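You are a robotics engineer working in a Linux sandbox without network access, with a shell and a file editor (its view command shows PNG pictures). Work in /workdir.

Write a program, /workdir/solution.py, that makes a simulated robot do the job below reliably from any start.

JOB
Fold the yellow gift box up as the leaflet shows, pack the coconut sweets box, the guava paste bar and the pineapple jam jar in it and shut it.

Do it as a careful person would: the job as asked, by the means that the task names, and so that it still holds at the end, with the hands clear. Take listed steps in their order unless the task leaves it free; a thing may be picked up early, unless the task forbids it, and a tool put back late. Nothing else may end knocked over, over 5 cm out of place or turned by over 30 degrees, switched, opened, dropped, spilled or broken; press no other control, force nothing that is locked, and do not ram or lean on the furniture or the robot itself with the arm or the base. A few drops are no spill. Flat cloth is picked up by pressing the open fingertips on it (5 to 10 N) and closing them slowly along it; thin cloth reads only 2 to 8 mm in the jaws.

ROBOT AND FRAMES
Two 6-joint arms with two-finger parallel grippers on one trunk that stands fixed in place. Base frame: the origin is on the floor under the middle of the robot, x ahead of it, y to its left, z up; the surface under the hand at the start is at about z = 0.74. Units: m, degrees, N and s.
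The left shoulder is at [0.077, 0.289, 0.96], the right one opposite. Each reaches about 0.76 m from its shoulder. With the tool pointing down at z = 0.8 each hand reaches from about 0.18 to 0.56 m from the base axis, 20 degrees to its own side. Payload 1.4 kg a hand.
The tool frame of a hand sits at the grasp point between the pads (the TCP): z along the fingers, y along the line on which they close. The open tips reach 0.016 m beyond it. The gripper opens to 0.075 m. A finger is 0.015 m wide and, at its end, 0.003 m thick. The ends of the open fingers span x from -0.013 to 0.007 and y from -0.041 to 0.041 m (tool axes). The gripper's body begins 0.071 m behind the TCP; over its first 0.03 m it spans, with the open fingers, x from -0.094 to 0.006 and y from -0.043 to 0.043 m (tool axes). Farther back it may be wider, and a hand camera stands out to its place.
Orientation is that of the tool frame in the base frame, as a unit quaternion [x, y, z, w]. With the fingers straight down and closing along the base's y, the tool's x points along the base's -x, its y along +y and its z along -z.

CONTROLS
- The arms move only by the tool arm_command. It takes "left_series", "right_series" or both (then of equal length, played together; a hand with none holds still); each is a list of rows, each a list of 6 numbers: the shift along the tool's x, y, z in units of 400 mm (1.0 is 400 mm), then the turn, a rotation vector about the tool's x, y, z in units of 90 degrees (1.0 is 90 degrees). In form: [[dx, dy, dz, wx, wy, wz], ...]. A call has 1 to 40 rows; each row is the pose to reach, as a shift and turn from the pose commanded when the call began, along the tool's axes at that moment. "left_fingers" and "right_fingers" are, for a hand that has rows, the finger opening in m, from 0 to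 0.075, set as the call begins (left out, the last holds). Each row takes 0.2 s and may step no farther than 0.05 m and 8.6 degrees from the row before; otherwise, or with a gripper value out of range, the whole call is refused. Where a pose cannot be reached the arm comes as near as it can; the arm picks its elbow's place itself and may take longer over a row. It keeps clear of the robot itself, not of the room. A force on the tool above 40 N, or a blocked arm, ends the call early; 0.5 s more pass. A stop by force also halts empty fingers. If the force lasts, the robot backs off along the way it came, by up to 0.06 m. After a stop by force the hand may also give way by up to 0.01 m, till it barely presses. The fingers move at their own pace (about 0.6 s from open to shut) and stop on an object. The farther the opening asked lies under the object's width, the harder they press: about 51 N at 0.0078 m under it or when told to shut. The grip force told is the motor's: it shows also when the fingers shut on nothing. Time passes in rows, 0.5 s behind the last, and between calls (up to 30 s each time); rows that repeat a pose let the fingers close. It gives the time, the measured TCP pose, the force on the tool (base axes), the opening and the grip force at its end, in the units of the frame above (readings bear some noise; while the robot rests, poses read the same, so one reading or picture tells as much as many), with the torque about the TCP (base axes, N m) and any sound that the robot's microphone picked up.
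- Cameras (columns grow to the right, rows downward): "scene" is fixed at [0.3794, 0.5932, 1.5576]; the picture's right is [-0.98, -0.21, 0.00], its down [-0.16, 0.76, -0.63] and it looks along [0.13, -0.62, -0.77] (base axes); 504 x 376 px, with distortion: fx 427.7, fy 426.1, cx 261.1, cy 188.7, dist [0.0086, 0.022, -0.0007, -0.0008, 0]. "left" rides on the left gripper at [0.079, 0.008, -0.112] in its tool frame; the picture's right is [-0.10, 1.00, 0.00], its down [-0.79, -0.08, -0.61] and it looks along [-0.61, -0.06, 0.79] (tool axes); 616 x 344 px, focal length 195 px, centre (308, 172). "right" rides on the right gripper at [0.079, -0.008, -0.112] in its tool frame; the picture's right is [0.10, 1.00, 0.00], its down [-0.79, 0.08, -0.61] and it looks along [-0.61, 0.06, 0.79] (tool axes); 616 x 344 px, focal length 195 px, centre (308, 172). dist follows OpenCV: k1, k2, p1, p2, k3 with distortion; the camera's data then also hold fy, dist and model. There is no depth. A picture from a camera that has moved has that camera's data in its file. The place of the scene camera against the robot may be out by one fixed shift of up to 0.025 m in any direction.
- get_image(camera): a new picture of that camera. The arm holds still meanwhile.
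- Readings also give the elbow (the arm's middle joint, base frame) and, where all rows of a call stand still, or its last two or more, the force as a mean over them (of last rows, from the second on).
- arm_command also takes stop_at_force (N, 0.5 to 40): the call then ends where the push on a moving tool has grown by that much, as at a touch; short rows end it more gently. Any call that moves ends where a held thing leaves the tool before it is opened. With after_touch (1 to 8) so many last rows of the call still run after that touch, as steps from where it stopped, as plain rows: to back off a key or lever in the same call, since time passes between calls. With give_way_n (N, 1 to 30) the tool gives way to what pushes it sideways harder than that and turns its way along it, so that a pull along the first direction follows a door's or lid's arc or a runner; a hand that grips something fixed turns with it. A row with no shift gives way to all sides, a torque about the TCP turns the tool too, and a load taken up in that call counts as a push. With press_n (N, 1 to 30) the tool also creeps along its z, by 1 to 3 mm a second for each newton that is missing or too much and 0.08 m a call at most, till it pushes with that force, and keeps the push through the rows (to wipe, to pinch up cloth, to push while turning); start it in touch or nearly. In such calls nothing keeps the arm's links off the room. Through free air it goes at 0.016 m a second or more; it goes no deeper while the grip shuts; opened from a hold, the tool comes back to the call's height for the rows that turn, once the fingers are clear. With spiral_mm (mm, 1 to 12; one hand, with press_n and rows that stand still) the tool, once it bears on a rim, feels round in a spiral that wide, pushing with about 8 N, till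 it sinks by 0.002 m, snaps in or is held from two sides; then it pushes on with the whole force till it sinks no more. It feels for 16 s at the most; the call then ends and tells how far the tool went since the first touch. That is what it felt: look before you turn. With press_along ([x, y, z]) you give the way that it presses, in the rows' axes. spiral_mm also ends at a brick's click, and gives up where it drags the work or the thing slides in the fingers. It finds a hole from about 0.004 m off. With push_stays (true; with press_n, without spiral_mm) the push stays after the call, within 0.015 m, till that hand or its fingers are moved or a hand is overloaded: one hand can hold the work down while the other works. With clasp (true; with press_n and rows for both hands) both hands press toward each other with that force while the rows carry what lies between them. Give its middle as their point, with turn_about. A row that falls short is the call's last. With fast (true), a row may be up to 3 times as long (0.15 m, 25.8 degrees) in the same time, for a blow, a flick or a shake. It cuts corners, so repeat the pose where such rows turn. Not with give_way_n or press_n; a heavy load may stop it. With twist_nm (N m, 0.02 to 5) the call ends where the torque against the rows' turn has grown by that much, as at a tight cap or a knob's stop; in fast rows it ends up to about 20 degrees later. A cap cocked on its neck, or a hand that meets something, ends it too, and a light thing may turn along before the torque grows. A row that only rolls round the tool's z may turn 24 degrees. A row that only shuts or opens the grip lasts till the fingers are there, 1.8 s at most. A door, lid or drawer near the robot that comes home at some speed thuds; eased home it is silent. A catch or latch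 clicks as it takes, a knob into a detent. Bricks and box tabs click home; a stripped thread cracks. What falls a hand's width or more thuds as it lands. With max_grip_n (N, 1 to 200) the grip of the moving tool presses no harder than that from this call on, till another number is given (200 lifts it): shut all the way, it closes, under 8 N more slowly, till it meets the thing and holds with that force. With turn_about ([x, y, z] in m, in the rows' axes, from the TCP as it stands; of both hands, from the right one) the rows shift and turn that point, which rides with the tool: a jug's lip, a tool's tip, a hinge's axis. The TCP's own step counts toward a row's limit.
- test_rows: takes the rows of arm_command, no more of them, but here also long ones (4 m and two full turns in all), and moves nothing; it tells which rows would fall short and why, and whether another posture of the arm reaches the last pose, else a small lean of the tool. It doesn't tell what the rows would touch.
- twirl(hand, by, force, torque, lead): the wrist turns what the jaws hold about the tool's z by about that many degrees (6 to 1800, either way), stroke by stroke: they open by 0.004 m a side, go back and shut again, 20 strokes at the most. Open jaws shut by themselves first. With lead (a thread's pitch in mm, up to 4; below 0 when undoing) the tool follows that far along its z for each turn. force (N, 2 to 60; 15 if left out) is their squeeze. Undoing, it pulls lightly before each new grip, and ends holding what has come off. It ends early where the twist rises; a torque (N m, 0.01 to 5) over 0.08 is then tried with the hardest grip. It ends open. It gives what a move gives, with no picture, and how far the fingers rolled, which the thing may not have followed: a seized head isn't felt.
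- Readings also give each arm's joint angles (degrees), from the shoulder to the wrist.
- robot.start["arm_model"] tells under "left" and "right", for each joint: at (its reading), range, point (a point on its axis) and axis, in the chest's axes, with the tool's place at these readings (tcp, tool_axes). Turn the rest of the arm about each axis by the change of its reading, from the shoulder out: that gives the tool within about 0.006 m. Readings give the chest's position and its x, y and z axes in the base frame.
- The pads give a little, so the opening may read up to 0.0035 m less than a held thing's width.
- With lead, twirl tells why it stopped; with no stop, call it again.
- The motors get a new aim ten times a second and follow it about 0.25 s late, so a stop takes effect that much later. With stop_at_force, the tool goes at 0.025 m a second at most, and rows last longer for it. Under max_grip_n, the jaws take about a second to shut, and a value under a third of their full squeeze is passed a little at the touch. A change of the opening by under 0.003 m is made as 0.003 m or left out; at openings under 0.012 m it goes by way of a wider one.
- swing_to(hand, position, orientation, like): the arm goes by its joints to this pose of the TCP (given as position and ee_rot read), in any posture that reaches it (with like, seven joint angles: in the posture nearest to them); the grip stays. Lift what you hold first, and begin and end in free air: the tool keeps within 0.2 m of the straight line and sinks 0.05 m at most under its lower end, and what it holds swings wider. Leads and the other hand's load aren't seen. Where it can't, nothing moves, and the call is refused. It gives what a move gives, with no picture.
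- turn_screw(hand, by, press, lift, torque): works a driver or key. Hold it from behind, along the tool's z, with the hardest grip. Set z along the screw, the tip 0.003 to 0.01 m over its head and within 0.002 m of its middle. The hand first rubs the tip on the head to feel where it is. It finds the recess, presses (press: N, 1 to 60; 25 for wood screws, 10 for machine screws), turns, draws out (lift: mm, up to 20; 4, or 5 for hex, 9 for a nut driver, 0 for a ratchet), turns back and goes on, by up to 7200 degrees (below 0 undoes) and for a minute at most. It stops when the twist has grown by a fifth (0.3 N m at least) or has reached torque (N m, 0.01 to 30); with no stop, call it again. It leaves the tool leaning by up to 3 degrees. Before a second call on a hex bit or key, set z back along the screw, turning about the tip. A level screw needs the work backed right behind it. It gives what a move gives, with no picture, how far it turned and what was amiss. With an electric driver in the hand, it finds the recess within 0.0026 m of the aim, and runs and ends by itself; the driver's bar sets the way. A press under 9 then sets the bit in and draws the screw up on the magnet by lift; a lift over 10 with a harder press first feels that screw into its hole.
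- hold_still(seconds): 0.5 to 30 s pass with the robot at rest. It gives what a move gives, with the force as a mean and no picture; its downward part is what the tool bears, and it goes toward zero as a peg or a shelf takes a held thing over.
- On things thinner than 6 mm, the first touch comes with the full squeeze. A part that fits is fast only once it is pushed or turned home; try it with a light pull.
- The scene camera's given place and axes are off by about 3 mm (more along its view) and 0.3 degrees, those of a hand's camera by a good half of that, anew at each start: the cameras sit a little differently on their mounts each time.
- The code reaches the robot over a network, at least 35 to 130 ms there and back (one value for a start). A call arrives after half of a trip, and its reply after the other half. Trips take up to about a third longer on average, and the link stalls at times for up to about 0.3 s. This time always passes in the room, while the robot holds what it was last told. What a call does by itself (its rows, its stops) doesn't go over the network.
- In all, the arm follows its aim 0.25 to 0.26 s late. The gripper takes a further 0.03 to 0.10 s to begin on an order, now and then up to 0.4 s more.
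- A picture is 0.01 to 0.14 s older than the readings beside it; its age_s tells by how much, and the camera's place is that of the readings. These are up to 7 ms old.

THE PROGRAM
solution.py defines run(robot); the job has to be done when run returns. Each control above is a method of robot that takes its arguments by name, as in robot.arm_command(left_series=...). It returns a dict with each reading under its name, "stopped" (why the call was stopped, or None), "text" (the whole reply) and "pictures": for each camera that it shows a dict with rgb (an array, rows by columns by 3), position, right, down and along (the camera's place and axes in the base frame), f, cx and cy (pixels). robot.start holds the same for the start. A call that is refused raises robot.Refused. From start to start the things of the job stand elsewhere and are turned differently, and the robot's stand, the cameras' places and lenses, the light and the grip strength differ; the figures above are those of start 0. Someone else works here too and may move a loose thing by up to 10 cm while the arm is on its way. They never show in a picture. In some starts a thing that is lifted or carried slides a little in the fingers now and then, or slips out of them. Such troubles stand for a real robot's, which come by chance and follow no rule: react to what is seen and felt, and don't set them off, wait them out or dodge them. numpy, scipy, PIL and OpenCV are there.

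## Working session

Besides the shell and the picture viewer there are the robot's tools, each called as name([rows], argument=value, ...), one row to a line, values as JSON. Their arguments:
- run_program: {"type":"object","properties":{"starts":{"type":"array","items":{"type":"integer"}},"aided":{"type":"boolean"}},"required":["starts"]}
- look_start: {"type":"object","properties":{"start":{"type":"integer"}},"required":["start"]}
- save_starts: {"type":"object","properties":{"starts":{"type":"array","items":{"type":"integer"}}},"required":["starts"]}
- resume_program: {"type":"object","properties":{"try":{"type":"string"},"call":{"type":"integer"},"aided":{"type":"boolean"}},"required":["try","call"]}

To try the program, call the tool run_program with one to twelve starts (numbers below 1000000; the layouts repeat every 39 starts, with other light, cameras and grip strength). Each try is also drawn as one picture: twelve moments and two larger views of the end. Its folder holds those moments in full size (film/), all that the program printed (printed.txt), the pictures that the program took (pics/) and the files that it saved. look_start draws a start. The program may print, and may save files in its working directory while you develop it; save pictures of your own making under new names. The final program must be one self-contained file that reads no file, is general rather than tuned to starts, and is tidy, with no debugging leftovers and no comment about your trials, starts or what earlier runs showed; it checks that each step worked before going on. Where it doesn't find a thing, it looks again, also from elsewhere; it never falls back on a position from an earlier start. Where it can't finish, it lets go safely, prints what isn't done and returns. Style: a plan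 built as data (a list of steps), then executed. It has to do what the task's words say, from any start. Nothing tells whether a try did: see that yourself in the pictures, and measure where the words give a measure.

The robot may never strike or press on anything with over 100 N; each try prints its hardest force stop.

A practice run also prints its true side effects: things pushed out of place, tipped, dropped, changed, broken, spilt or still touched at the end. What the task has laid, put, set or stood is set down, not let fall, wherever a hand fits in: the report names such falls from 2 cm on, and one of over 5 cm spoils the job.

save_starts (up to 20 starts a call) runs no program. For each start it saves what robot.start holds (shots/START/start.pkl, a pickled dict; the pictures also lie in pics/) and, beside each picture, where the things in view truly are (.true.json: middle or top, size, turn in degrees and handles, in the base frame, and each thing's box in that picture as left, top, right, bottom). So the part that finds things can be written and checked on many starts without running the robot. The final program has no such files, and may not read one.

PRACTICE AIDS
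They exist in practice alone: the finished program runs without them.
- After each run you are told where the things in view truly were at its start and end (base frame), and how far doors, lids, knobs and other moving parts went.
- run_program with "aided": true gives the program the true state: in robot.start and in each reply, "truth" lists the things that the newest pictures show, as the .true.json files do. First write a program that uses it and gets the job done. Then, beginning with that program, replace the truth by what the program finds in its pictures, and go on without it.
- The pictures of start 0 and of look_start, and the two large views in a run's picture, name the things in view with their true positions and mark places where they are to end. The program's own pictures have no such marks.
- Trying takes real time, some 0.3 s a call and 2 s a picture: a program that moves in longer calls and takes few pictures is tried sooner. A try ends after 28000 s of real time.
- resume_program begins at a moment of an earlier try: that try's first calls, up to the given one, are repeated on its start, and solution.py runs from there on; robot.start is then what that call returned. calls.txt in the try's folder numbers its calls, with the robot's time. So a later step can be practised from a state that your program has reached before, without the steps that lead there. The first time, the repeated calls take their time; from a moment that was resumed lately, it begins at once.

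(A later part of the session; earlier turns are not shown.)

```bash
cd /workdir && cat src/a_geom.py src/b_model.py
```

```text
import cv2
import numpy as np
from numpy.linalg import inv, norm
from scipy.ndimage import map_coordinates
from scipy.optimize import least_squares
from scipy.spatial.transform import Rotation

HANDS = ("left", "right")
TABLE = 0.74


# ---------------------------------------------------------------- geometry

def unit(v):
    v = np.asarray(v, float)
    return v / (norm(v, axis=-1, keepdims=True) + 1e-12)


def pose(p=(0, 0, 0), R=np.eye(3)):
    T = np.eye(4)
    T[:3, :3], T[:3, 3] = R, p
    return T


def spin(w):
    return cv2.Rodrigues(np.array(w, float))[0]


def rot(axis, degrees):
    axis = {"x": (1, 0, 0), "y": (0, 1, 0), "z": (0, 0, 1)}[axis] if isinstance(axis, str) else axis
    return spin(np.radians(degrees) * unit(axis))


def rotvec(R):
    return Rotation.from_matrix(R[:3, :3]).as_rotvec()


def twist(x):
    return pose(x[:3], spin(x[3:6]))


def apply(T, points):
    return np.asarray(points) @ T[:3, :3].T + T[:3, 3]


def between(A, B, s):
    return pose(A[:3, 3] + s * (B[:3, 3] - A[:3, 3]), A[:3, :3] @ spin(s * rotvec(A[:3, :3].T @ B[:3, :3])))


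def gap(A, B):
    return norm(A[:3, 3] - B[:3, 3]), np.degrees(norm(rotvec(A[:3, :3].T @ B[:3, :3])))


def on_table(x, y, yaw):
    return pose((x, y, TABLE), spin((0, 0, yaw)))


def planar(T):
    return np.array([T[0, 3], T[1, 3], np.arctan2(T[1, 0], T[0, 0])])


def cs(degrees):
    return np.cos(np.radians(degrees)), np.sin(np.radians(degrees))


CARD=0.0027
def _mirror(half): return half+[(u,-v) for u,v in half[::-1]]
def _arc(cu,cv,r,a0,a1,n): return [(cu+r*np.cos(a),cv+r*np.sin(a)) for a in np.radians(np.linspace(a0,a1,n))]
_EAR=[(60,95),(104.5,95),(103.5,122),(91,147),(63,147),(60,143.5)]
# name: parent, point on the crease, direction from the crease into the panel, outline (mm)
PANELS={'base':(None,None,None,_mirror([(-56.5,98.2),(56.5,98.2)])),
 'front':('base',(-56.5,0),(-1,0),_mirror([(-56.5,95),(-107,95)]+_arc(-107,0,11,90,15,4))),
 'back':('base',(56.5,0),(1,0),_mirror([(56.5,95),(107.5,95)])),
 'lid':('back',(107.5,0),(1,0),_mirror([(107.5,87.3),(216,87.3)])),
 'tuck':('lid',(216,0),(1,0),_mirror([(216,82.5)]+_arc(238.5,60.5,22,90,0,5)))}
for side,sg in (('L',1),('R',-1)):
    for name,parent,at,pts in (
        ('fear','front',95,[(-u,v) for u,v in _EAR]),('bear','back',95,_EAR),
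        ('outer','base',98.2,[(-57,98.2),(57,98.2),(57,149.3),(-57,149.3)]),
        ('top','outer'+side,149.3,[(-54,149.3),(54,149.3),(54,156.2),(-54,156.2)]),
        ('inner','top'+side,156.2,[(-54,156.2),(54,156.2),(51,206),(39.5,206),(39,209),(20,209),(19.5,206),(-19.5,206),(-20,209),(-39,209),(-39.5,206),(-51,206)]),
        ('wing','lid',87.3,[(109,87.3),(208,87.3),(194.5,129.5),(156,129.5),(135,117),(119,104),(111,94)])):
        PANELS[name+side]=(parent,(0,sg*at),(0,sg),[(u,sg*v) for u,v in pts])
SLOTS=[[(su*17.7,sv*89),(su*41.3,sv*89),(su*41.3,sv*93.6),(su*17.7,sv*93.6)] for su in(1,-1) for sv in(1,-1)]
POLY={n:np.array(p[3])/1000 for n,p in PANELS.items()}
def panel_poses(ang):
    T={'base':np.eye(4)}
    for n,(par,at,out,_) in PANELS.items():
        if par:
            c=np.array([at[0]/1000,at[1]/1000,CARD/2]); R=rot((out[1],-out[0],0),ang.get(n,0.))
            T[n]=T[par]@pose(c-R@c,R)
    return T
def cam_pose(c): return pose(c['position'],Rotation.from_matrix(np.array([c['right'],c['down'],c['along']]).T).as_matrix())
def project(c,P):
    z=np.maximum(P[...,2],1e-3); x=P[...,0]/z; y=P[...,1]/z
    if 'dist' in c:
        k1,k2,p1,p2,k3=c['dist']; r2=x*x+y*y; s=1+k1*r2+k2*r2*r2+k3*r2**3
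        x,y=x*s+2*p1*x*y+p2*(r2+2*x*x), y*s+p1*(r2+2*y*y)+2*p2*x*y
    return np.stack([c['cx']-.5+c['f']*x, c['cy']-.5+c.get('fy',c['f'])*y],-1)
def flat_outline(step=0.004):
    pts=[];nrm=[]
    def inside(p): return any(cv2.pointPolygonTest((P*1000).astype(np.float32),(float(p[0]*1000),float(p[1]*1000)),False)>=0 for P in POLY.values())
    for P,hole in [(P,0) for P in POLY.values()]+[(np.array(S)/1000,1) for S in SLOTS]:
        sg=np.sign(np.sum(P[:,0]*np.roll(P[:,1],-1)-P[:,1]*np.roll(P[:,0],-1)))*(-1 if hole else 1)
        for a,b in zip(P,np.roll(P,-1,0)):
            L=np.linalg.norm(b-a); n=int(L/step+.5)
            if L<0.004: continue
            o=sg*np.array([b[1]-a[1],a[0]-b[0]])/L
            for s in (np.arange(n)+.5)/n:
                p=a+(b-a)*s
                if hole or not (inside(p+o*.001) or inside(p+o*.005)): pts.append([*p,CARD]);nrm.append([*o,0])
    return np.array(pts),np.array(nrm)
FP,FN=flat_outline()
def yellow(rgb):
    f=rgb.astype(np.float32); return (f[...,0]+f[...,1])/2-f[...,2]
def sample(im,px): return map_coordinates(im,[px[...,1],px[...,0]],order=1,mode='nearest')
def fit_flat(c,X,ranges=(30,20,12,6,3,3)):
    "X: box in camera"
    Y=yellow(c['rgb']); V=c['rgb'].max(-1).astype(np.float32); H,W=Y.shape
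    for rng in ranges:
        px=project(c,apply(X,FP)); tn=project(c,apply(X,FP+np.cross([0,0,1],FN)*.001))-px
        n=np.stack([tn[:,1],-tn[:,0]],1); n/=np.linalg.norm(n,axis=1)[:,None]+1e-9
        n*=np.sign(np.sum(n*(project(c,apply(X,FP+FN*.001))-px),1))[:,None]
        s=np.arange(-rng,rng+.1,.25); Q=px[:,None]+s[None,:,None]*n[:,None]
        g=sample(Y,Q-n[:,None]*.8)-sample(Y,Q+n[:,None]*.8)
        g*=(sample(V,Q+n[:,None]*5)>85)
        k=(g*(1-.5*(s/rng)**2)).argmax(1); i=np.arange(len(k))
        ok=(g[i,k]>25)&(px[:,0]>3)&(px[:,0]<W-4)&(px[:,1]>3)&(px[:,1]<H-4)&(apply(X,FP)[:,2]>.03)
        q=Q[i,k][ok]; nn=n[ok]
        f=lambda x: np.sum((project(c,apply(X@twist(x),FP[ok]))-q)*nn,1)
        r=least_squares(f,np.zeros(6),loss='cauchy',f_scale=rng/6,x_scale=[1,1,1,5,5,5],max_nfev=15)
        X=X@twist(r.x)
    return X,(np.abs(r.fun)<1).sum(),ok.sum(),np.median(np.abs(r.fun))
```

```bash
cd /workdir && cat src/c_arm.py src/d_cal.py src/z_dev.py
```

```text
# ---------------------------------------------------------------- arms

JOINTS = [0, 1, 3, 4, 5, 6]
FRICTION = np.radians([0.31, 1.2, 0.85, 0.70, 0.74, 0.68])
STIFFNESS = np.array([80.0, 80.0, 80.0, 11.0, 10.0, 10.0])
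PLAY = np.radians([0.18, 0.0, 0.0, 0.0, 0.06, 0.08])
TIP = np.array([0.0, 0.0, 0.016])


class Trouble(Exception):
    """A step can't be carried out."""


class Arm:
    """Kinematics of one arm, with the joint errors that the cameras have measured."""

    def __init__(self, start, hand):
        model = start["arm_model"][hand]
        chest = pose(start["chest position"], np.array(start["chest axes"]).T)
        self.hand = hand
        self.q0 = np.radians(model["at"])[JOINTS]
        self.limits = np.radians(model["range"])[JOINTS]
        self.points = apply(chest, np.array(model["point"])[JOINTS])
        self.axes = unit(np.array(model["axis"])[JOINTS] @ chest[:3, :3].T)
        self.home = chest @ pose(model["tcp"], Rotation.from_matrix(np.array(model["tool_axes"]).T).as_matrix())
        self.errors = np.zeros(14)
        self.way = np.zeros(6)
        self.push = np.zeros(3)
        self.read(start)
        self.command = self.chain(self.q)[0]
        self.goal = self.pose()

    def chain(self, q):
        R, t = np.eye(3), np.zeros(3)
        points, axes = np.empty((6, 3)), np.empty((6, 3))
        for i in range(6):
            points[i], axes[i] = R @ self.points[i] + t, R @ self.axes[i]
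            R = R @ spin(self.axes[i] * (q[i] - self.q0[i]))
            t = points[i] - R @ self.points[i]
        return pose(t, R) @ self.home, points, axes

    def solve(self, goal, q):
        """Joint angles for a pose, and whether they reach it."""
        q = np.array(q, float)
        for _ in range(40):
            T, points, axes = self.chain(q)
            miss = np.r_[goal[:3, 3] - T[:3, 3], rotvec(goal[:3, :3] @ T[:3, :3].T)]
            if np.abs(miss).max() < 3e-5:
                return q, True
            J = np.vstack([np.cross(axes, T[:3, 3] - points).T, axes.T])
            dq = np.linalg.solve(J.T @ J + 1e-5 * np.eye(6), J.T @ miss)
            q += dq * min(1.0, 0.3 / np.abs(dq).max())
        return q, False

    def read(self, reply):
        T = pose(reply[self.hand + "_position"], Rotation.from_quat(reply[self.hand + "_ee_rot"]).as_matrix())
        self.q = self.solve(T, np.radians(reply[self.hand + "_joint angles"])[JOINTS])[0]
        self.width = reply[self.hand + "_gripper_width"]

    def bias(self, q, way, errors=None):
        """How far the links stand from the motors' readings: offsets, play and the wrist's sag."""
        errors = self.errors if errors is None else errors
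        T, points, axes = self.chain(q)
        load = np.sum(np.cross(apply(T, (-0.04, 0, -0.1)) - points[3:5], (0, 0, -9.0)) * axes[3:5], axis=1)
        return errors[:6] - PLAY * way + np.r_[0, 0, 0, (errors[6:8] + [0.008, 0]) * load, 0]

    def pose(self):
        return self.chain(self.q + self.bias(self.q, self.way))[0]

    def motor_path(self, poses, pushes):
        """Commanded poses that make the tool follow these true poses despite the joints' friction."""
        q, way, commands = self.q.copy(), self.way.copy(), []
        link = q + self.bias(q, way)
        for goal, push in zip(poses, pushes):
            link, reached = self.solve(goal, link)
            want = link - self.bias(link - self.errors[:6], way)
            moving = np.abs(want - q) > np.radians(0.1)
            way = np.where(moving, np.sign(want - q), way)
            q = np.where(moving, want, q)
            _, points, axes = self.chain(q)
            spring = np.sum(np.cross(apply(goal, TIP) - points, push) * axes, axis=1) / STIFFNESS
            aim = q + FRICTION * way + spring
            if not reached or np.any(np.abs(aim - self.limits.mean(1)) > np.diff(self.limits)[:, 0] / 2 - 0.01):
                raise Trouble(f"the {self.hand} arm can't reach {np.round(goal[:3, 3], 3)} {np.degrees(aim).round()}")
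            commands.append(self.chain(aim)[0])
        return commands, way


class Rig:
    """Both arms, their cameras and the link to the robot."""

    def __init__(self, robot):
        self.robot = robot
        self.reply = robot.start
        self.arm = {h: Arm(robot.start, h) for h in HANDS}

    def take(self, reply):
        self.reply = reply
        for arm in self.arm.values():
            arm.read(reply)

    def move(self, left=None, right=None, step=0.025, turn=5.0, hold=0, fingers=None, push=None, **options):
        """Take the hands through true poses, in step with each other."""
        fingers, push = fingers or {}, push or {}
        paths = {h: [p] if isinstance(p, np.ndarray) else list(p)
                 for h, p in zip(HANDS, (left, right)) if p is not None}
        count = max(map(len, paths.values()), default=0)
        paths = {h: [self.arm[h].goal] + p + p[-1:] * (count - len(p)) for h, p in paths.items()}
        poses = {h: [] for h in paths}
        for i in range(count):
            far, round_ = np.max([gap(p[i], p[i + 1]) for p in paths.values()], axis=0)
            n = max(1, int(np.ceil(max(far / step, round_ / turn))))
            for h, p in paths.items():
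                poses[h] += [between(p[i], p[i + 1], (k + 1) / n) for k in range(n)]
        plans = {}
        for h, p in poses.items():
            arm = self.arm[h]
            before, arm.push = arm.push, np.array(push.get(h, arm.push), float)
            plans[h] = arm.motor_path(p, np.linspace(before, arm.push, len(p) + 1)[1:])
        hands = sorted(set(paths) | set(fingers))
        rows = [{h: self.arm[h].command for h in hands}]
        for i in range(max(map(len, poses.values()), default=0)):
            last, new = rows[-1], {h: plans[h][0][i] if h in plans else rows[0][h] for h in hands}
            far, round_ = np.max([gap(last[h], new[h]) for h in hands], axis=0)
            n = max(1, int(np.ceil(max(far / 0.048, round_ / 8.3))))
            rows += [{h: between(last[h], new[h], (k + 1) / n) for h in hands} for k in range(n)]
        rows = rows[1:] + rows[-1:] * (hold if count else max(hold, 1))
        for h in paths:
            self.arm[h].goal, self.arm[h].way = paths[h][-1], plans[h][1]
        while rows:
            n = next((i for i, row in enumerate(rows)
                      if i == 40 or any(gap(self.arm[h].command, row[h])[1] > 160 for h in hands)), len(rows))
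            call = {h + "_fingers": float(w) for h, w in fingers.items()}
            for h in hands:
                steps = [inv(self.arm[h].command) @ row[h] for row in rows[:n]]
                call[h + "_series"] = [np.r_[D[:3, 3] / 0.4, rotvec(D) / (np.pi / 2)].tolist() for D in steps]
                self.arm[h].command = rows[n - 1][h]
            rows = rows[n:]
            self.take(self.robot.arm_command(**call, **options))
            if self.reply["stopped"] or "out of reach" in self.reply["text"]:
                for h in hands:
                    arm = self.arm[h]
                    arm.command, arm.goal = arm.chain(arm.q)[0], arm.pose()
                return False
        return True

    def settle(self, *hands, within=0.002, tries=2):
        """Correct what the hands have fallen short of their goals in free air."""
        for _ in range(tries):
            off = {h: self.arm[h].goal for h in hands if gap(self.arm[h].goal, self.arm[h].pose())[0] > within}
            if not off:
                return
            self.move(**off, hold=1)

    def picture(self, camera):
        return self.robot.get_image(camera=camera)["pictures"][camera]


def tool(tip, lean=0., heading=0., roll=0.):
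    """Hand pose with its fingertips at tip (mm), leaning toward a heading, and rolled about the fingers."""
    R = rot("z", heading) @ rot("y", -lean) @ np.diag([-1., 1, -1]) @ rot("z", -roll)
    return pose(np.array(tip) / 1000 - R @ TIP, R)

def mount(rig, hand):
    c = rig.robot.start["pictures"][hand] if not hasattr(rig,'mounts') else None
    arm = rig.arm[hand]
    return inv(arm.chain(arm.q0)[0]) @ cam_pose(c)

def calibrate(rig, B):
    M = {h: mount(rig, h) for h in HANDS}
    views = []
    for (u, v, z, lean, heading, roll) in ((20,130,100,10,-20,-40),(-40,110,60,20,-20,40),(90,110,70,15,-30,-50),(-20,120,70,35,-30,0)):
        P = {}
        for h, s in zip(HANDS, (1, -1)):
            p = apply(B, np.array([u, 0, z]) / 1000) + [0, s * v / 1000, 0]
            P[h] = tool(p * 1000, lean + (s < 0) * 10, heading * s + (s < 0) * 20, roll * s)
        rig.move(**P, hold=2)
        for h in HANDS:
            c = rig.picture(h); arm = rig.arm[h]
            X, n, m, res = fit_flat(c, inv(arm.pose() @ M[h]) @ B)
            if n > 100: views.append((h, arm.q.copy(), arm.way.copy(), X))
    pts = np.array([[-.1, .15, 0], [-.1, -.15, 0], [.2, 0, 0]])
    def f(x):
        E = {"left": x[:14], "right": x[14:28]}; Bx = on_table(*x[28:]); r = []
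        for h, q, way, X in views:
            arm = rig.arm[h]; T = arm.chain(q + arm.bias(q, way, E[h]))[0]
            D = inv(T) @ Bx @ inv(X) @ inv(M[h] @ twist(E[h][8:]))
            r.append(np.r_[D[:3, 3] / .001, rotvec(D) / .003])
        sig = np.r_[np.radians([.7, 1, 1, 2, 2, 2, .7, .5]), [.002] * 3, [.003] * 3]
        return np.r_[np.ravel(r), x[:14] / sig, x[14:28] / sig]
    r = least_squares(f, np.r_[np.zeros(28), planar(B)], x_scale=.01)
    print('cal rms', np.sqrt(np.mean(r.fun[:-28] ** 2)), np.degrees(r.x[:8]).round(1), np.degrees(r.x[14:22]).round(1), r.x[8:11], r.x[22:25], diff(on_table(*r.x[28:]), B))
    rig.mount = {}
    for h, e in zip(HANDS, (r.x[:14], r.x[14:28])):
        rig.arm[h].errors = e; rig.arm[h].goal = rig.arm[h].pose(); rig.mount[h] = M[h] @ twist(e[8:])
    return on_table(*r.x[28:])

def aim(at, z, x, point=(0, 0, 16)):
    """Hand pose with the fingers along z, the camera's side toward x, and a point of the hand (mm) at a place (mm)."""
    z = unit(z); y = unit(np.cross(z, x)); R = np.stack([np.cross(y, z), y, z], 1)
    return pose((np.array(at) - R @ point) / 1000, R)

def hinge(name, angles={}):
    """Frame of a crease in the box: x into the flat panel, y along the crease, z up."""
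    parent, at, out, _ = PANELS[name]
    return panel_poses(angles)[parent] @ pose((at[0] / 1000, at[1] / 1000, CARD / 2), rot("z", np.degrees(np.arctan2(out[1], out[0]))))

def jaws(angle, out, along, lean=0., camera=1, up=0., tilt=None, gap=0.):
    """Hand pose in a crease's frame: fingertips at a point of the flap, fingers in the flap's plane toward the crease."""
    point = rot("y", -angle) @ np.array([out, along, up])
    R = rot("y", -(angle if tilt is None else tilt)) @ rot("z", lean)
    return aim(point, R @ (-1, 0, 0), R @ (0, camera, 0), (0, -camera * gap / 2, 16))
# ---- development aids
import pickle, time
np.set_printoptions(precision=4, suppress=True, linewidth=200)
DOWN = np.diag([-1., 1, -1])
def diff(A,B): return np.round(np.r_[(A[:3,3]-B[:3,3])*1000, np.degrees(rotvec(A[:3,:3]@B[:3,:3].T))],1)
class Spy:
    def __init__(s,robot): s.robot=robot; s.start=robot.start; s.Refused=robot.Refused; s.log=[]; s.n=0; s.last=robot.start; s.rig=None; s.marks={}
    def __getattr__(s,name):
        def call(**kw):
            r=getattr(s.robot,name)(**kw); s.n+=1
            if r.get('truth') is not None: s.last=r
            e=dict(n=s.n,name=name,r={k:v for k,v in r.items() if k!='text'},kw={k:v for k,v in kw.items() if not k.endswith('series')})
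            if s.rig: e['arm']={h:dict(command=a.command,goal=a.goal,errors=a.errors.copy(),way=a.way,q=a.q) for h,a in s.rig.arm.items()}
            s.log.append(e)
            extra=[l for l in r['text'].split('\n') if not l.startswith(('t:','left_','right_','chest','left joints','right joints','taken','stops so far'))]
            if extra or r['stopped']: print('  !',s.n,r['stopped'],[e[-110:] for e in extra])
            if 'out of reach' in r['text'] and name!='test_rows': raise RuntimeError('reach')
            return r
        return call
    def things(s): return {t['name'].replace('yellow gift box ','').replace('yellow gift box','box'):t for t in s.last.get('truth') or []}
    def angles(s,tag=''):
        T=s.things(); b=T.get('box',{})
        print(s.n,tag,b.get('centre'),b.get('yaw'),b.get('tilt'),' '.join(''.join(w[0] for w in k.split())+'=%.0f'%t['now'] for k,t in sorted(T.items()) if abs(t.get('now',0))>1.5))
    def mark(s,name,state):
        s.marks[name]=(s.n,pickle.dumps(state)); print('MARK',name,s.n)
    def save(s): pickle.dump(s.log,open('log.pkl','wb')); pickle.dump(s.marks,open('marks.pkl','wb'))
def true_box(things):
    T={t['name']:t for t in things}; b=T['yellow gift box']
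    known={'front wall':(-56.5,0),'back wall':(56.5,0),'left outer wall':(0,98.2),'right outer wall':(0,-98.2)}
    flat={'left inner wall':(0,156.2),'right inner wall':(0,-156.2),'left wall top':(0,149.3),'right wall top':(0,-149.3),'left front ear':(-82.7,95),'right front ear':(-82.7,-95),'left back ear':(82.7,95),'right back ear':(82.7,-95)}
    P=[(0,0)];Q=[b['centre'][:2]]
    for n,p in {**known,**flat}.items():
        t=T.get('yellow gift box '+n)
        if t and t['pivot'][2]<0.743 and (n in known or abs(t['now'])<1): P.append(p);Q.append(t['pivot'][:2])
    P=np.array(P)@[1,1j]/1000;Q=np.array(Q)@[1,1j]
    a=np.angle(np.sum((Q-Q.mean())*np.conj(P-P.mean()))) if len(P)>6 else np.radians(b['yaw']+90); t=Q.mean()-P.mean()*np.exp(1j*a)
    return on_table(t.real,t.imag,a)
def freeze(rig,**kw):
    return dict(arm={h:dict(a.__dict__) for h,a in rig.arm.items()},rig={k:v for k,v in rig.__dict__.items() if k not in('robot','reply','arm')},**kw)
def thaw(spy,run,name):
    n,blob=pickle.load(open(f'/workdir/runs/{run}/marks.pkl','rb'))[name]; S=pickle.loads(blob)
    rig=Rig.__new__(Rig); rig.robot=spy; rig.reply=spy.start; rig.__dict__.update(S['rig']); rig.arm={}
    for h,d in S['arm'].items(): rig.arm[h]=Arm.__new__(Arm); rig.arm[h].push=np.zeros(3); rig.arm[h].__dict__.update(d)
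    if 'left_position' in spy.start: rig.take(spy.start)
    spy.n=n; spy.rig=rig
    return rig,S
```

```bash
cd /workdir && cat e10.py e15.py e16.py && cat geo.py dry.py lib.py
```

```text
def run(robot):
    spy=Spy(robot); rig,S=thaw(spy,'007_start7','cal'); B=S['B']
    try:
        A=rig.arm['left']
        D=lambda x,y,z: tool((x,y,740+z),15,-20,20)
        rig.move(left=D(500,110,20),right=B@tool((-50,-200,150),20,60),fingers={'left':.074}); rig.settle('left')
        rig.move(left=D(500,110,3),step=.006); rig.move(left=[A.goal]*2,push={'left':(0,0,-6)})
        rig.move(left=D(360,100,3),step=.015,hold=1); spy.angles()
        rig.move(left=A.goal,push={'left':(0,0,0)}); rig.move(left=D(430,100,25))
        rig.move(left=D(430,100,3),step=.006); rig.move(left=[A.goal]*2,push={'left':(0,0,-6)})
        rig.move(left=D(430-1.5*(spy.things()['box']['centre'][0]*1000-365),100,3),step=.015,hold=1); spy.angles()
        rig.move(left=A.goal,push={'left':(0,0,0)}); rig.move(left=D(330,170,60)); rig.picture('scene')
        B=true_box(spy.last['truth']); print(planar(B))
        spy.mark('edge',freeze(rig,B=B))
        w=50; pt=np.array([0,-w/2,16.])
        def tip(h,p=TIP*1000): return (apply(inv(B)@rig.arm[h].pose(),p/1000)*1000).round(1)
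        def rep(t=''): print(tip('left',pt),tip('right'),rig.reply['left_wrist_force'],end=' '); spy.angles(t)
        c,s=cs(35); Z=(s,0,-c); X=(0,1,0)
        if aim((0,0,0),Z,X)[2,1]<0: pt[1]*=-1
        P=lambda u,z: B@aim((u,70,z),Z,X,pt)
        H=B@tool((-10,-45,4),45,80)
        rig.move(left=P(-125,20),right=B@tool((-10,-45,20),45,80),fingers={'left':w/1000,'right':.07}); rig.settle(*HANDS); rep()
        rig.move(right=H,left=P(-115,-12),step=.006); rep()
        rig.move(right=[H]*3,push={'right':(0,0,-9)}); rep()
        rig.move(left=P(-96,-10),step=.005); rep()
        for a in (0,20,40,60,80,95):
            c,s=cs(a); rig.move(left=P(-56.5-38*c,38*s),step=.005); rep(a)
        rig.picture('left')
        for a in (80,60,45,30,15):
            c,s=cs(a); rig.move(left=P(-56.5-38*c,38*s),step=.005); rep(a)
        rig.move(left=P(-140,10),step=.01);rep('free')
        rig.picture('scene');spy.angles('free')
    finally: spy.save()
def run(robot):
    spy=Spy(robot); rig,S=thaw(spy,'022_start7','edge'); B=S['B']
    try:
        h='left'; A=rig.arm[h]
        def tips():
            w=A.width/2; return (apply(inv(B)@A.pose(),np.array([[0,-w,.016],[0,w,.016]]))*1000).round(1).tolist()
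        def rep(t=''): print(tips(),round(A.width*1000,1),rig.reply[h+'_grip_force'],rig.reply[h+'_wrist_force'],end=' '); spy.angles(t)
        H=B@hinge('front')
        P=lambda r,z,t,w: H@jaws(0,r,-30,-15,-1,z,90+t,w)
        rig.move(left=P(-9,60,-14,72),fingers={h:.072}); rig.picture('scene')
        rig.move(left=P(-9,20,-14,72)); rig.settle(h); rep()
        rig.move(left=P(-9,2,-14,72),step=.006); rep()
        rig.move(left=[A.goal]*3,push={h:(0,0,-12)}); rep()
        rig.move(fingers={h:0},hold=8,max_grip_n=8); rep('shut')
        for t in (0,25,45):
            rig.move(left=P(-4,2,t,A.width*1000),turn=3); rep(t)
        rig.move(fingers={h:.06},hold=3); rep('open')
        rig.move(left=P(-4,2,45,60),push={h:(0,0,0)}); rep()
        J=lambda a,r=18,**k: H@jaws(a,r,-30,-15,-1,**k)
        rig.move(left=[P(-4,15,10,60),J(65)]); rep('straddle')
        rig.move(fingers={h:0},hold=4,max_grip_n=25); rep('pinch')
        spy.mark('pinch',freeze(rig,B=B))
        for top in (95,115,130,145):
            rig.move(left=[J(a) for a in np.linspace(top-40,top,5)],push={h:(0,0,-3)}); rep(top)
            rig.move(left=[J(a) for a in np.linspace(top,top-35,5)]); rep()
            rig.move(fingers={h:.04},hold=3); rep('rest')
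            if top<145: rig.move(fingers={h:0},hold=4)
        rig.move(left=J(115,80),push={h:(0,0,0)}); robot.hold_still(seconds=20)
        rig.picture('scene');spy.angles('free')
    finally: spy.save()
def run(robot):
    spy=Spy(robot); rig,S=thaw(spy,'028_start7','pinch'); B=S['B']
    try:
        h='left'; A=rig.arm[h]
        def fw(): return spy.things()['front wall']['now']
        def rep(t=''): print(t,rig.reply['t'],fw(),rig.reply[h+'_wrist_force'],rig.reply[h+'_ft_torque'])
        def wait(s): rig.take(spy.hold_still(seconds=s))
        H=on_table(.39,.09,.25)@hinge('front')
        J=lambda a,r=24,**k: H@jaws(a,r,-30,-15,-1,**k)
        for dwell in (0,30):
            rig.move(left=[J(a) for a in np.linspace(70,112,5)],push={h:(0,0,-1)}); rep('bent')
            for k in range(dwell//10): wait(10); rep('dwell')
            rig.move(left=[J(a) for a in np.linspace(112,70,5)],push={h:(0,0,0)}); rep()
            rig.move(fingers={h:.05},hold=2); rep('rest')
            for s in (1,2,4,8,15,30): wait(s); rep(' ')
            if not dwell: rig.move(left=J(58)); rig.move(fingers={h:0},hold=4)
    finally: spy.save()
"""offline collision model and viewer"""
from lib import *
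from scipy.spatial import ConvexHull, cKDTree
S7=start(7); ARM={h:Arm(S7,h) for h in HANDS}
def boxpts(x,y,z): return np.array([(a,b,c) for a in x for b in y for c in z],float)
def cyl(a,b,r,n=12,r2=None):
    a,b=np.array(a,float),np.array(b,float); z=unit(b-a); x=unit(np.cross(z,[.3,.5,.81])); y=np.cross(z,x)
    t=np.linspace(0,2*np.pi,n,endpoint=False)[:,None]; ring=np.cos(t)*x+np.sin(t)*y
    return np.r_[a+ring*r,b+ring*(r2 or r)]
class Part:
    def __init__(s,name,V,gap_=.004):
        s.name=name; s.V=V; H=ConvexHull(V); s.eq=H.equations; s.tri=H.simplices; P=[V[H.vertices]]
        for t in s.tri:
            a,b,c=V[t]; n=int(max(norm(b-a),norm(c-a),norm(c-b))/gap_)+1
            i,j=np.meshgrid(np.arange(n+1),np.arange(n+1)); m=i+j<=n
            P.append(a+np.outer(i[m]/n,b-a)+np.outer(j[m]/n,c-a))
        P=np.concatenate(P); _,k=np.unique(np.round(P/(gap_*.8)).astype(int),axis=0,return_index=True); s.P=np.r_[V[H.vertices],P[k]]
        s.eq=np.unique(np.round(s.eq,6),axis=0); s.c=V.mean(0); s.r=norm(V-s.c,axis=1).max()
    def sd(s,P): return (P@s.eq[:,:3].T+s.eq[:,3]).max(1)
SEC=[(15.5,-5,2),(0,-20,5),(-21,-42,11),(-35,-60,17),(-52,-96,24)]
def finger(sg): return [Part('finger',np.array([(x,sg*y,z) for z,x0,t in SEC[i:j] for x in (x0,6) for y in (0,t)])/1000,.002 if i==0 else .004) for i,j in ((0,3),(2,4),(3,5))]
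FING={1:finger(1),-1:finger(-1)}
def hand_parts(h):
    s=1 if h=='left' else -1
    return [Part('body',boxpts((-98,6),(-43,43),(-55,-85))/1000),Part('motor',cyl((-44,0,-85),(-44,0,-135),30)/1000,.006),
      Part('stick',cyl((-20,0,-120),(85,8*s,-122),6,6)/1000),Part('camera',(boxpts((-13,13),(-13,13),(-13,13))@rot('y',-38).T+(86,8*s,-121))/1000)]
HAND={h:hand_parts(h) for h in HANDS}
def link_parts(h):
    a=ARM[h]; p=a.points; ax=a.axes; up=unit(p[5]-a.home[:3,3]+a.home[:3,0]*.044)
    p5=p[5]+ax[5]*((p[4]-p[5])@ax[5])
    L={}
    L[5]=[Part('j6',cyl(p[5]-ax[5]*.004,p5+ax[5]*.031,.031),.007)]
    d=unit(p[4]-p5)
    L[4]=[Part('j5',cyl(p5+d*.033,p5+d*.097,.031),.007),Part('j45',np.r_[cyl(p[3]-ax[3]*.034,p[3]+ax[3]*.034,.031),cyl(p5+d*.04,p5+d*.06,.031)],.007)]
    L[3]=[Part('fore',cyl(p[3],p[2]+unit(np.cross(ax[2],p[3]-p[2]))*-.055*np.sign(np.cross(ax[2],p[3]-p[2])[2])*-1,.030),.01)]
    L[2]=[Part('upper',cyl(p[1],p[2],.032),.012)]
    return L
LINK={h:link_parts(h) for h in HANDS}
def frames(a,q):
    R,t=np.eye(3),np.zeros(3); F=[np.eye(4)]
    for i in range(6):
        pt=R@a.points[i]+t; R=R@spin(a.axes[i]*(q[i]-a.q0[i])); t=pt-R@a.points[i]; F.append(pose(t,R))
    return F
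def arm_parts(h,q,w=.075,T=None):
    a=ARM[h]; out=[]
    if q is not None:
        F=frames(a,q); T=F[6]@a.home
        out+=[(p,F[k]) for k,ps in LINK[h].items() for p in ps]
    out+=[(p,T) for p in HAND[h]]+[(p,T@pose((0,sg*w/2,0))) for sg in (1,-1) for p in FING[sg]]
    return out
def dist(A,Bp,far=.06,exact=False):
    best=(far,'','')
    for p,T in A:
        c=apply(T,p.c)
        for o,U in Bp:
            if norm(c-apply(U,o.c))-p.r-o.r>best[0]: continue
            X=inv(U)@T; P=apply(X,p.P); d=max(o.sd(P).min(),-1); 
            if d>best[0]: continue
            d2=p.sd(apply(inv(X),o.P)).min(); 
            d=max(d,d2) if min(d,d2)>0 else min(d,d2)
            if exact and 0<d<best[0]: d=cKDTree(o.P).query(P)[0].min()
            if d<best[0]: best=(d,p.name,o.name)
    return best
PANEL={n:Part(n,np.array([(*p,z) for p in P for z in (0,CARD)]),.003) for n,P in POLY.items()}
def box_parts(B,ang): return [(PANEL[n],B@T) for n,T in panel_poses(ang).items()]
def render(items,eye,at,f=900,size=(640,480),up=(0,0,1)):
    z=unit(np.array(at)-eye); x=unit(np.cross(z,up)); y=np.cross(z,x); C=inv(pose(eye,np.stack([x,y,z],1)))
    W,H=size; im=np.full((H,W,3),225,np.uint8); zb=np.zeros((H,W))
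    for parts,col in items:
        for p,T in parts:
            V=apply(C@T,p.V); px=V[:,:2]/V[:,2:]*f+[W/2,H/2]; tint=.85+.3*(sum(map(ord,p.name))*7%11)/11
            for t in p.tri:
                a=px[t]; x0,y0=np.maximum(np.floor(a.min(0)),0).astype(int); x1,y1=np.minimum(np.ceil(a.max(0))+1,(W,H)).astype(int)
                if x1<=x0 or y1<=y0 or V[t,2].min()<.02: continue
                M=np.c_[a,np.ones(3)]
                if abs(np.linalg.det(M))<1e-3: continue
                gx,gy=np.meshgrid(np.arange(x0,x1),np.arange(y0,y1)); b=np.stack([gx,gy,np.ones_like(gx)],-1)@inv(M)
                iz=b@(1/V[t,2]); m=(b.min(-1)>=-1e-6)&(iz>zb[y0:y1,x0:x1])
                n=unit(np.cross(V[t[1]]-V[t[0]],V[t[2]]-V[t[0]])); sh=.45+.55*abs(n@unit([.3,.6,.74]))
                zb[y0:y1,x0:x1][m]=iz[m]; im[y0:y1,x0:x1][m]=np.clip(np.array(col)*sh*tint,0,255)
    e=np.abs(cv2.Laplacian(zb,-1))>.004; im[e]=im[e]//2
    return im
TAB=[(Part('table',boxpts((.305,.8),(-.4,.5),(.72,.74)),.2),np.eye(4))]
def q_of(r,h): return ARM[h].solve(pose(r[h+'_position'],Rotation.from_quat(r[h+'_ee_rot']).as_matrix()),np.radians(r[h+'_joint angles'])[JOINTS])[0]
def overlay(c,Tc,parts,k=2.5):
    im=cv2.resize(c['rgb'],None,fx=k,fy=k,interpolation=cv2.INTER_CUBIC); im=(255*(im/255.)**.6).astype(np.uint8)
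    for p,T in parts:
        px=(project(c,apply(inv(Tc)@T,p.V))+.5)*k-.5
        cv2.polylines(im,[cv2.convexHull(px.astype(np.float32)).round().astype(np.int32)],True,(0,255,255),1)
    return im
def ik(h,T,margin=4.):
    a=ARM[h]; best=None
    for q0 in (a.q0,np.radians([30 if h=='left' else -30,50,60,40,90,0])):
        q,ok=a.solve(T,q0)
        q=(q-a.limits.mean(1)+np.pi)%(2*np.pi)-np.pi+a.limits.mean(1)
        if ok:
            m=np.degrees(np.diff(a.limits)[:,0]/2-np.abs(q-a.limits.mean(1))); m[2]=min(m[2],np.degrees(q[2])-15)
            if best is None or m.min()>best[1]: best=(q,m.min(),int(m.argmin())+1)
            if best[1]>0: break
    return best or (None,-99,0)
"""dry run of solution.py against a kinematic mock: python3 dry.py RUN CALL | START"""
import sys,runpy,copy
from geo import *
class Mock:
    class Refused(Exception): pass
    def __init__(s,st):
        s.start=st; s.base=start(7) if 'arm_model' not in st else st; s.arm={h:Arm(s.base,h) for h in HANDS}; s.r=dict(st); s.r.setdefault('text','')
        for a in s.arm.values(): a.read(st)
        s.cmd={h:a.chain(a.q)[0] for h,a in s.arm.items()}
    def arm_command(s,**kw):
        for h,a in s.arm.items():
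            if h+'_series' in kw:
                for row in kw[h+'_series']:
                    T=s.cmd[h]@pose(np.array(row[:3])*.4,spin(np.array(row[3:])*np.pi/2)); q,ok=a.solve(T,a.q)
                    if ok: a.q=q
                s.cmd[h]=T; T=a.chain(a.q)[0]
                s.r[h+'_position']=T[:3,3].tolist(); s.r[h+'_ee_rot']=Rotation.from_matrix(T[:3,:3]).as_quat().tolist(); s.r[h+'_joint angles']=np.degrees(np.insert(a.q,2,0)).tolist()
            if h+'_fingers' in kw: s.r[h+'_gripper_width']=kw[h+'_fingers']
        s.n=getattr(s,'n',0)+1; P={h:arm_parts(h,a.q,s.r[h+'_gripper_width']) for h,a in s.arm.items()}
        d=dist(P['left'],P['right'],far=.012)
        if d[1]: print('call',s.n,'arms',round(d[0]*1000),d[1:],file=sys.stderr)
        for h in HANDS:
            V=np.concatenate([apply(U,p.V) for p,U in P[h]]); x=V[V[:,2]<.88,0].min(initial=1)
            if x<.175: print('call',s.n,h,'body',round(x,3),file=sys.stderr)
        s.r['stopped']=None; s.r['text']=''; return dict(s.r)
    def hold_still(s,seconds): return dict(s.r)
    def get_image(s,camera): return dict(s.r,pictures={camera:s.base['pictures'][camera]},text='',stopped=None)
if __name__=='__main__':
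    st=[e for e in log(sys.argv[1]) if e['n']<=int(sys.argv[2]) and 'left_position' in e['r']][-1]['r']
    os.makedirs('/tmp/dry',exist_ok=True); os.chdir('/tmp/dry')
    import io,contextlib
    with contextlib.redirect_stdout(io.StringIO()): runpy.run_path('/workdir/solution.py')['run'](Mock(st))
    print('dry ok')
import glob,sys,os,json
exec(''.join(open(f).read() for f in sorted(glob.glob('/workdir/src/*.py'))))
def start(s): return pickle.load(open(f'/workdir/shots/{s}/start.pkl','rb'))
def log(run): return pickle.load(open(glob.glob(f'/workdir/runs/{run}*/log.pkl')[0],'rb'))
```

View /workdir/start0/pics/000_scene.png

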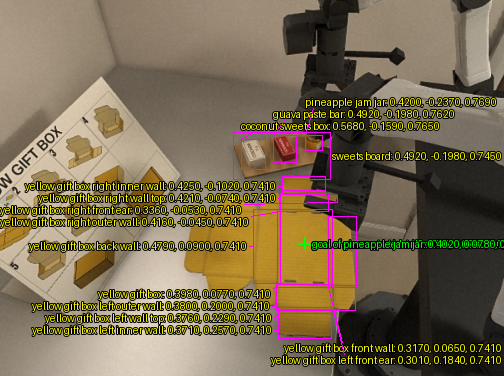

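```bash
cd /workdir && ls v | head -80; ls runs/029_start7 runs/029_start7/film; cat shots/0/pics/*scene*.true.json | head -120
```

```text
a.png
blank.png
blank_raw.png
half.png
half_raw.png
leaf.png
m1.png
s0.png
top.png
runs/029_start7:
calls.txt
film
film.png
log.pkl
marks.pkl
printed.txt
solution.py

runs/029_start7/film:
00_40s.png
01_56s.png
02_62s.png
03_75s.png
04_89s.png
05_98s.png
06_144s.png
07_152s.png
08_174s.png
09_198s.png
10_222s.png
11_253s.png
{"time_s": 0.0, "things": [{"name": "yellow gift box", "centre": [0.398, 0.077, 0.741], "size": [0.196, 0.113, 0.003], "yaw": -82.0, "tilt": 0, "foot_top_z": [0.74, 0.743], "box": [277, 209, 332, 287]}, {"name": "coconut sweets box", "centre": [0.568, -0.159, 0.765], "size": [0.072, 0.042, 0.03], "yaw": -59.0, "tilt": 0, "foot_top_z": [0.75, 0.78], "box": [241, 139, 265, 169]}, {"name": "yellow gift box inside", "top": [0.402, 0.078, 0.743], "size": [0.152, 0.086], "yaw": -82.0}, {"name": "guava paste bar", "centre": [0.492, -0.198, 0.762], "size": [0.072, 0.036, 0.024], "yaw": -59.0, "tilt": 0, "foot_top_z": [0.75, 0.774], "box": [273, 135, 296, 162]}, {"name": "pineapple jam jar", "centre": [0.42, -0.237, 0.769], "size": [0.043, 0.043, 0.039], "yaw": -62.0, "tilt": 0, "foot_top_z": [0.75, 0.789], "box": [305, 135, 322, 150]}, {"name": "yellow gift box front wall", "centre": [0.317, 0.065, 0.741], "moves": "turns", "axis": [-0.15, 0.99, 0.0], "pivot": [0.342, 0.069, 0.741], "now": -0.0, "shut_open": [90.0, 0.0], "box": [328, 216, 356, 287]}, {"name": "yellow gift box left front ear", "centre": [0.301, 0.184, 0.741], "handles": [[0.302, 0.204, 0.741]], "moves": "turns", "axis": [0.99, 0.15, 0.0], "pivot": [0.302, 0.159, 0.741], "now": -0.0, "shut_open": [90.0, 0.0], "box": [333, 285, 355, 310]}, {"name": "yellow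 gift box right inner wall", "centre": [0.425, -0.102, 0.741], "handles": [[0.427, -0.119, 0.741]], "moves": "turns", "axis": [-0.99, -0.15, 0.0], "pivot": [0.421, -0.077, 0.741], "now": 0.0, "shut_open": [90.0, 0.0], "box": [282, 176, 325, 193]}, {"name": "yellow gift box left outer wall", "centre": [0.38, 0.2, 0.741], "moves": "turns", "axis": [0.99, 0.15, 0.0], "pivot": [0.384, 0.175, 0.741], "now": 0.0, "shut_open": [90.0, 0.0], "box": [276, 284, 333, 310]}, {"name": "yellow gift box right wall top", "centre": [0.421, -0.074, 0.741], "moves": "turns", "axis": [-0.99, -0.15, 0.0], "pivot": [0.42, -0.07, 0.741], "now": 0.0, "shut_open": [90.0, 0.0], "box": [282, 190, 325, 194]}, {"name": "yellow gift box right front ear", "centre": [0.336, -0.053, 0.741], "handles": [[0.343, -0.072, 0.741]], "moves": "turns", "axis": [-0.99, -0.15, 0.0], "pivot": [0.33, -0.029, 0.741], "now": -0.0, "shut_open": [90.0, 0.0], "box": [328, 195, 337, 202]}, {"name": "sweets board", "centre": [0.492, -0.198, 0.745], "size": [0.12, 0.25, 0.01], "yaw": -62.0, "tilt": 0, "foot_top_z": [0.74, 0.75], "box": [233, 132, 330, 179]}, {"name": "yellow gift box left wall top", "centre": [0.376, 0.229, 0.741], "moves": "turns", "axis": [0.99, 0.15, 0.0], "pivot": [0.376, 0.225, 0.741], "now": 0.0, "shut_open": [90.0, 0.0], "box": [278, 307, 331, 313]}, {"name": "yellow gift box right outer wall", "centre": [0.416, -0.045, 0.741], "moves": "turns", "axis": [-0.99, -0.15, 0.0], "pivot": [0.413, -0.02, 0.741], "now": -0.0, "shut_open": [90.0, 0.0], "box": [280, 193, 328, 211]}, {"name": "yellow gift box left inner wall", "centre": [0.371, 0.257, 0.741], "handles": [[0.369, 0.274, 0.741]], "moves": "turns", "axis": [0.99, 0.15, 0.0], "pivot": [0.375, 0.232, 0.741], "now": 0.0, "shut_open": [90.0, 0.0], "box":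 [278, 309, 331, 338]}, {"name": "yellow gift box back wall", "centre": [0.479, 0.09, 0.741], "moves": "turns", "axis": [0.15, -0.99, 0.0], "pivot": [0.454, 0.086, 0.741], "now": -0.0, "shut_open": [90.0, 0.0], "box": [253, 209, 280, 283]}]}
```

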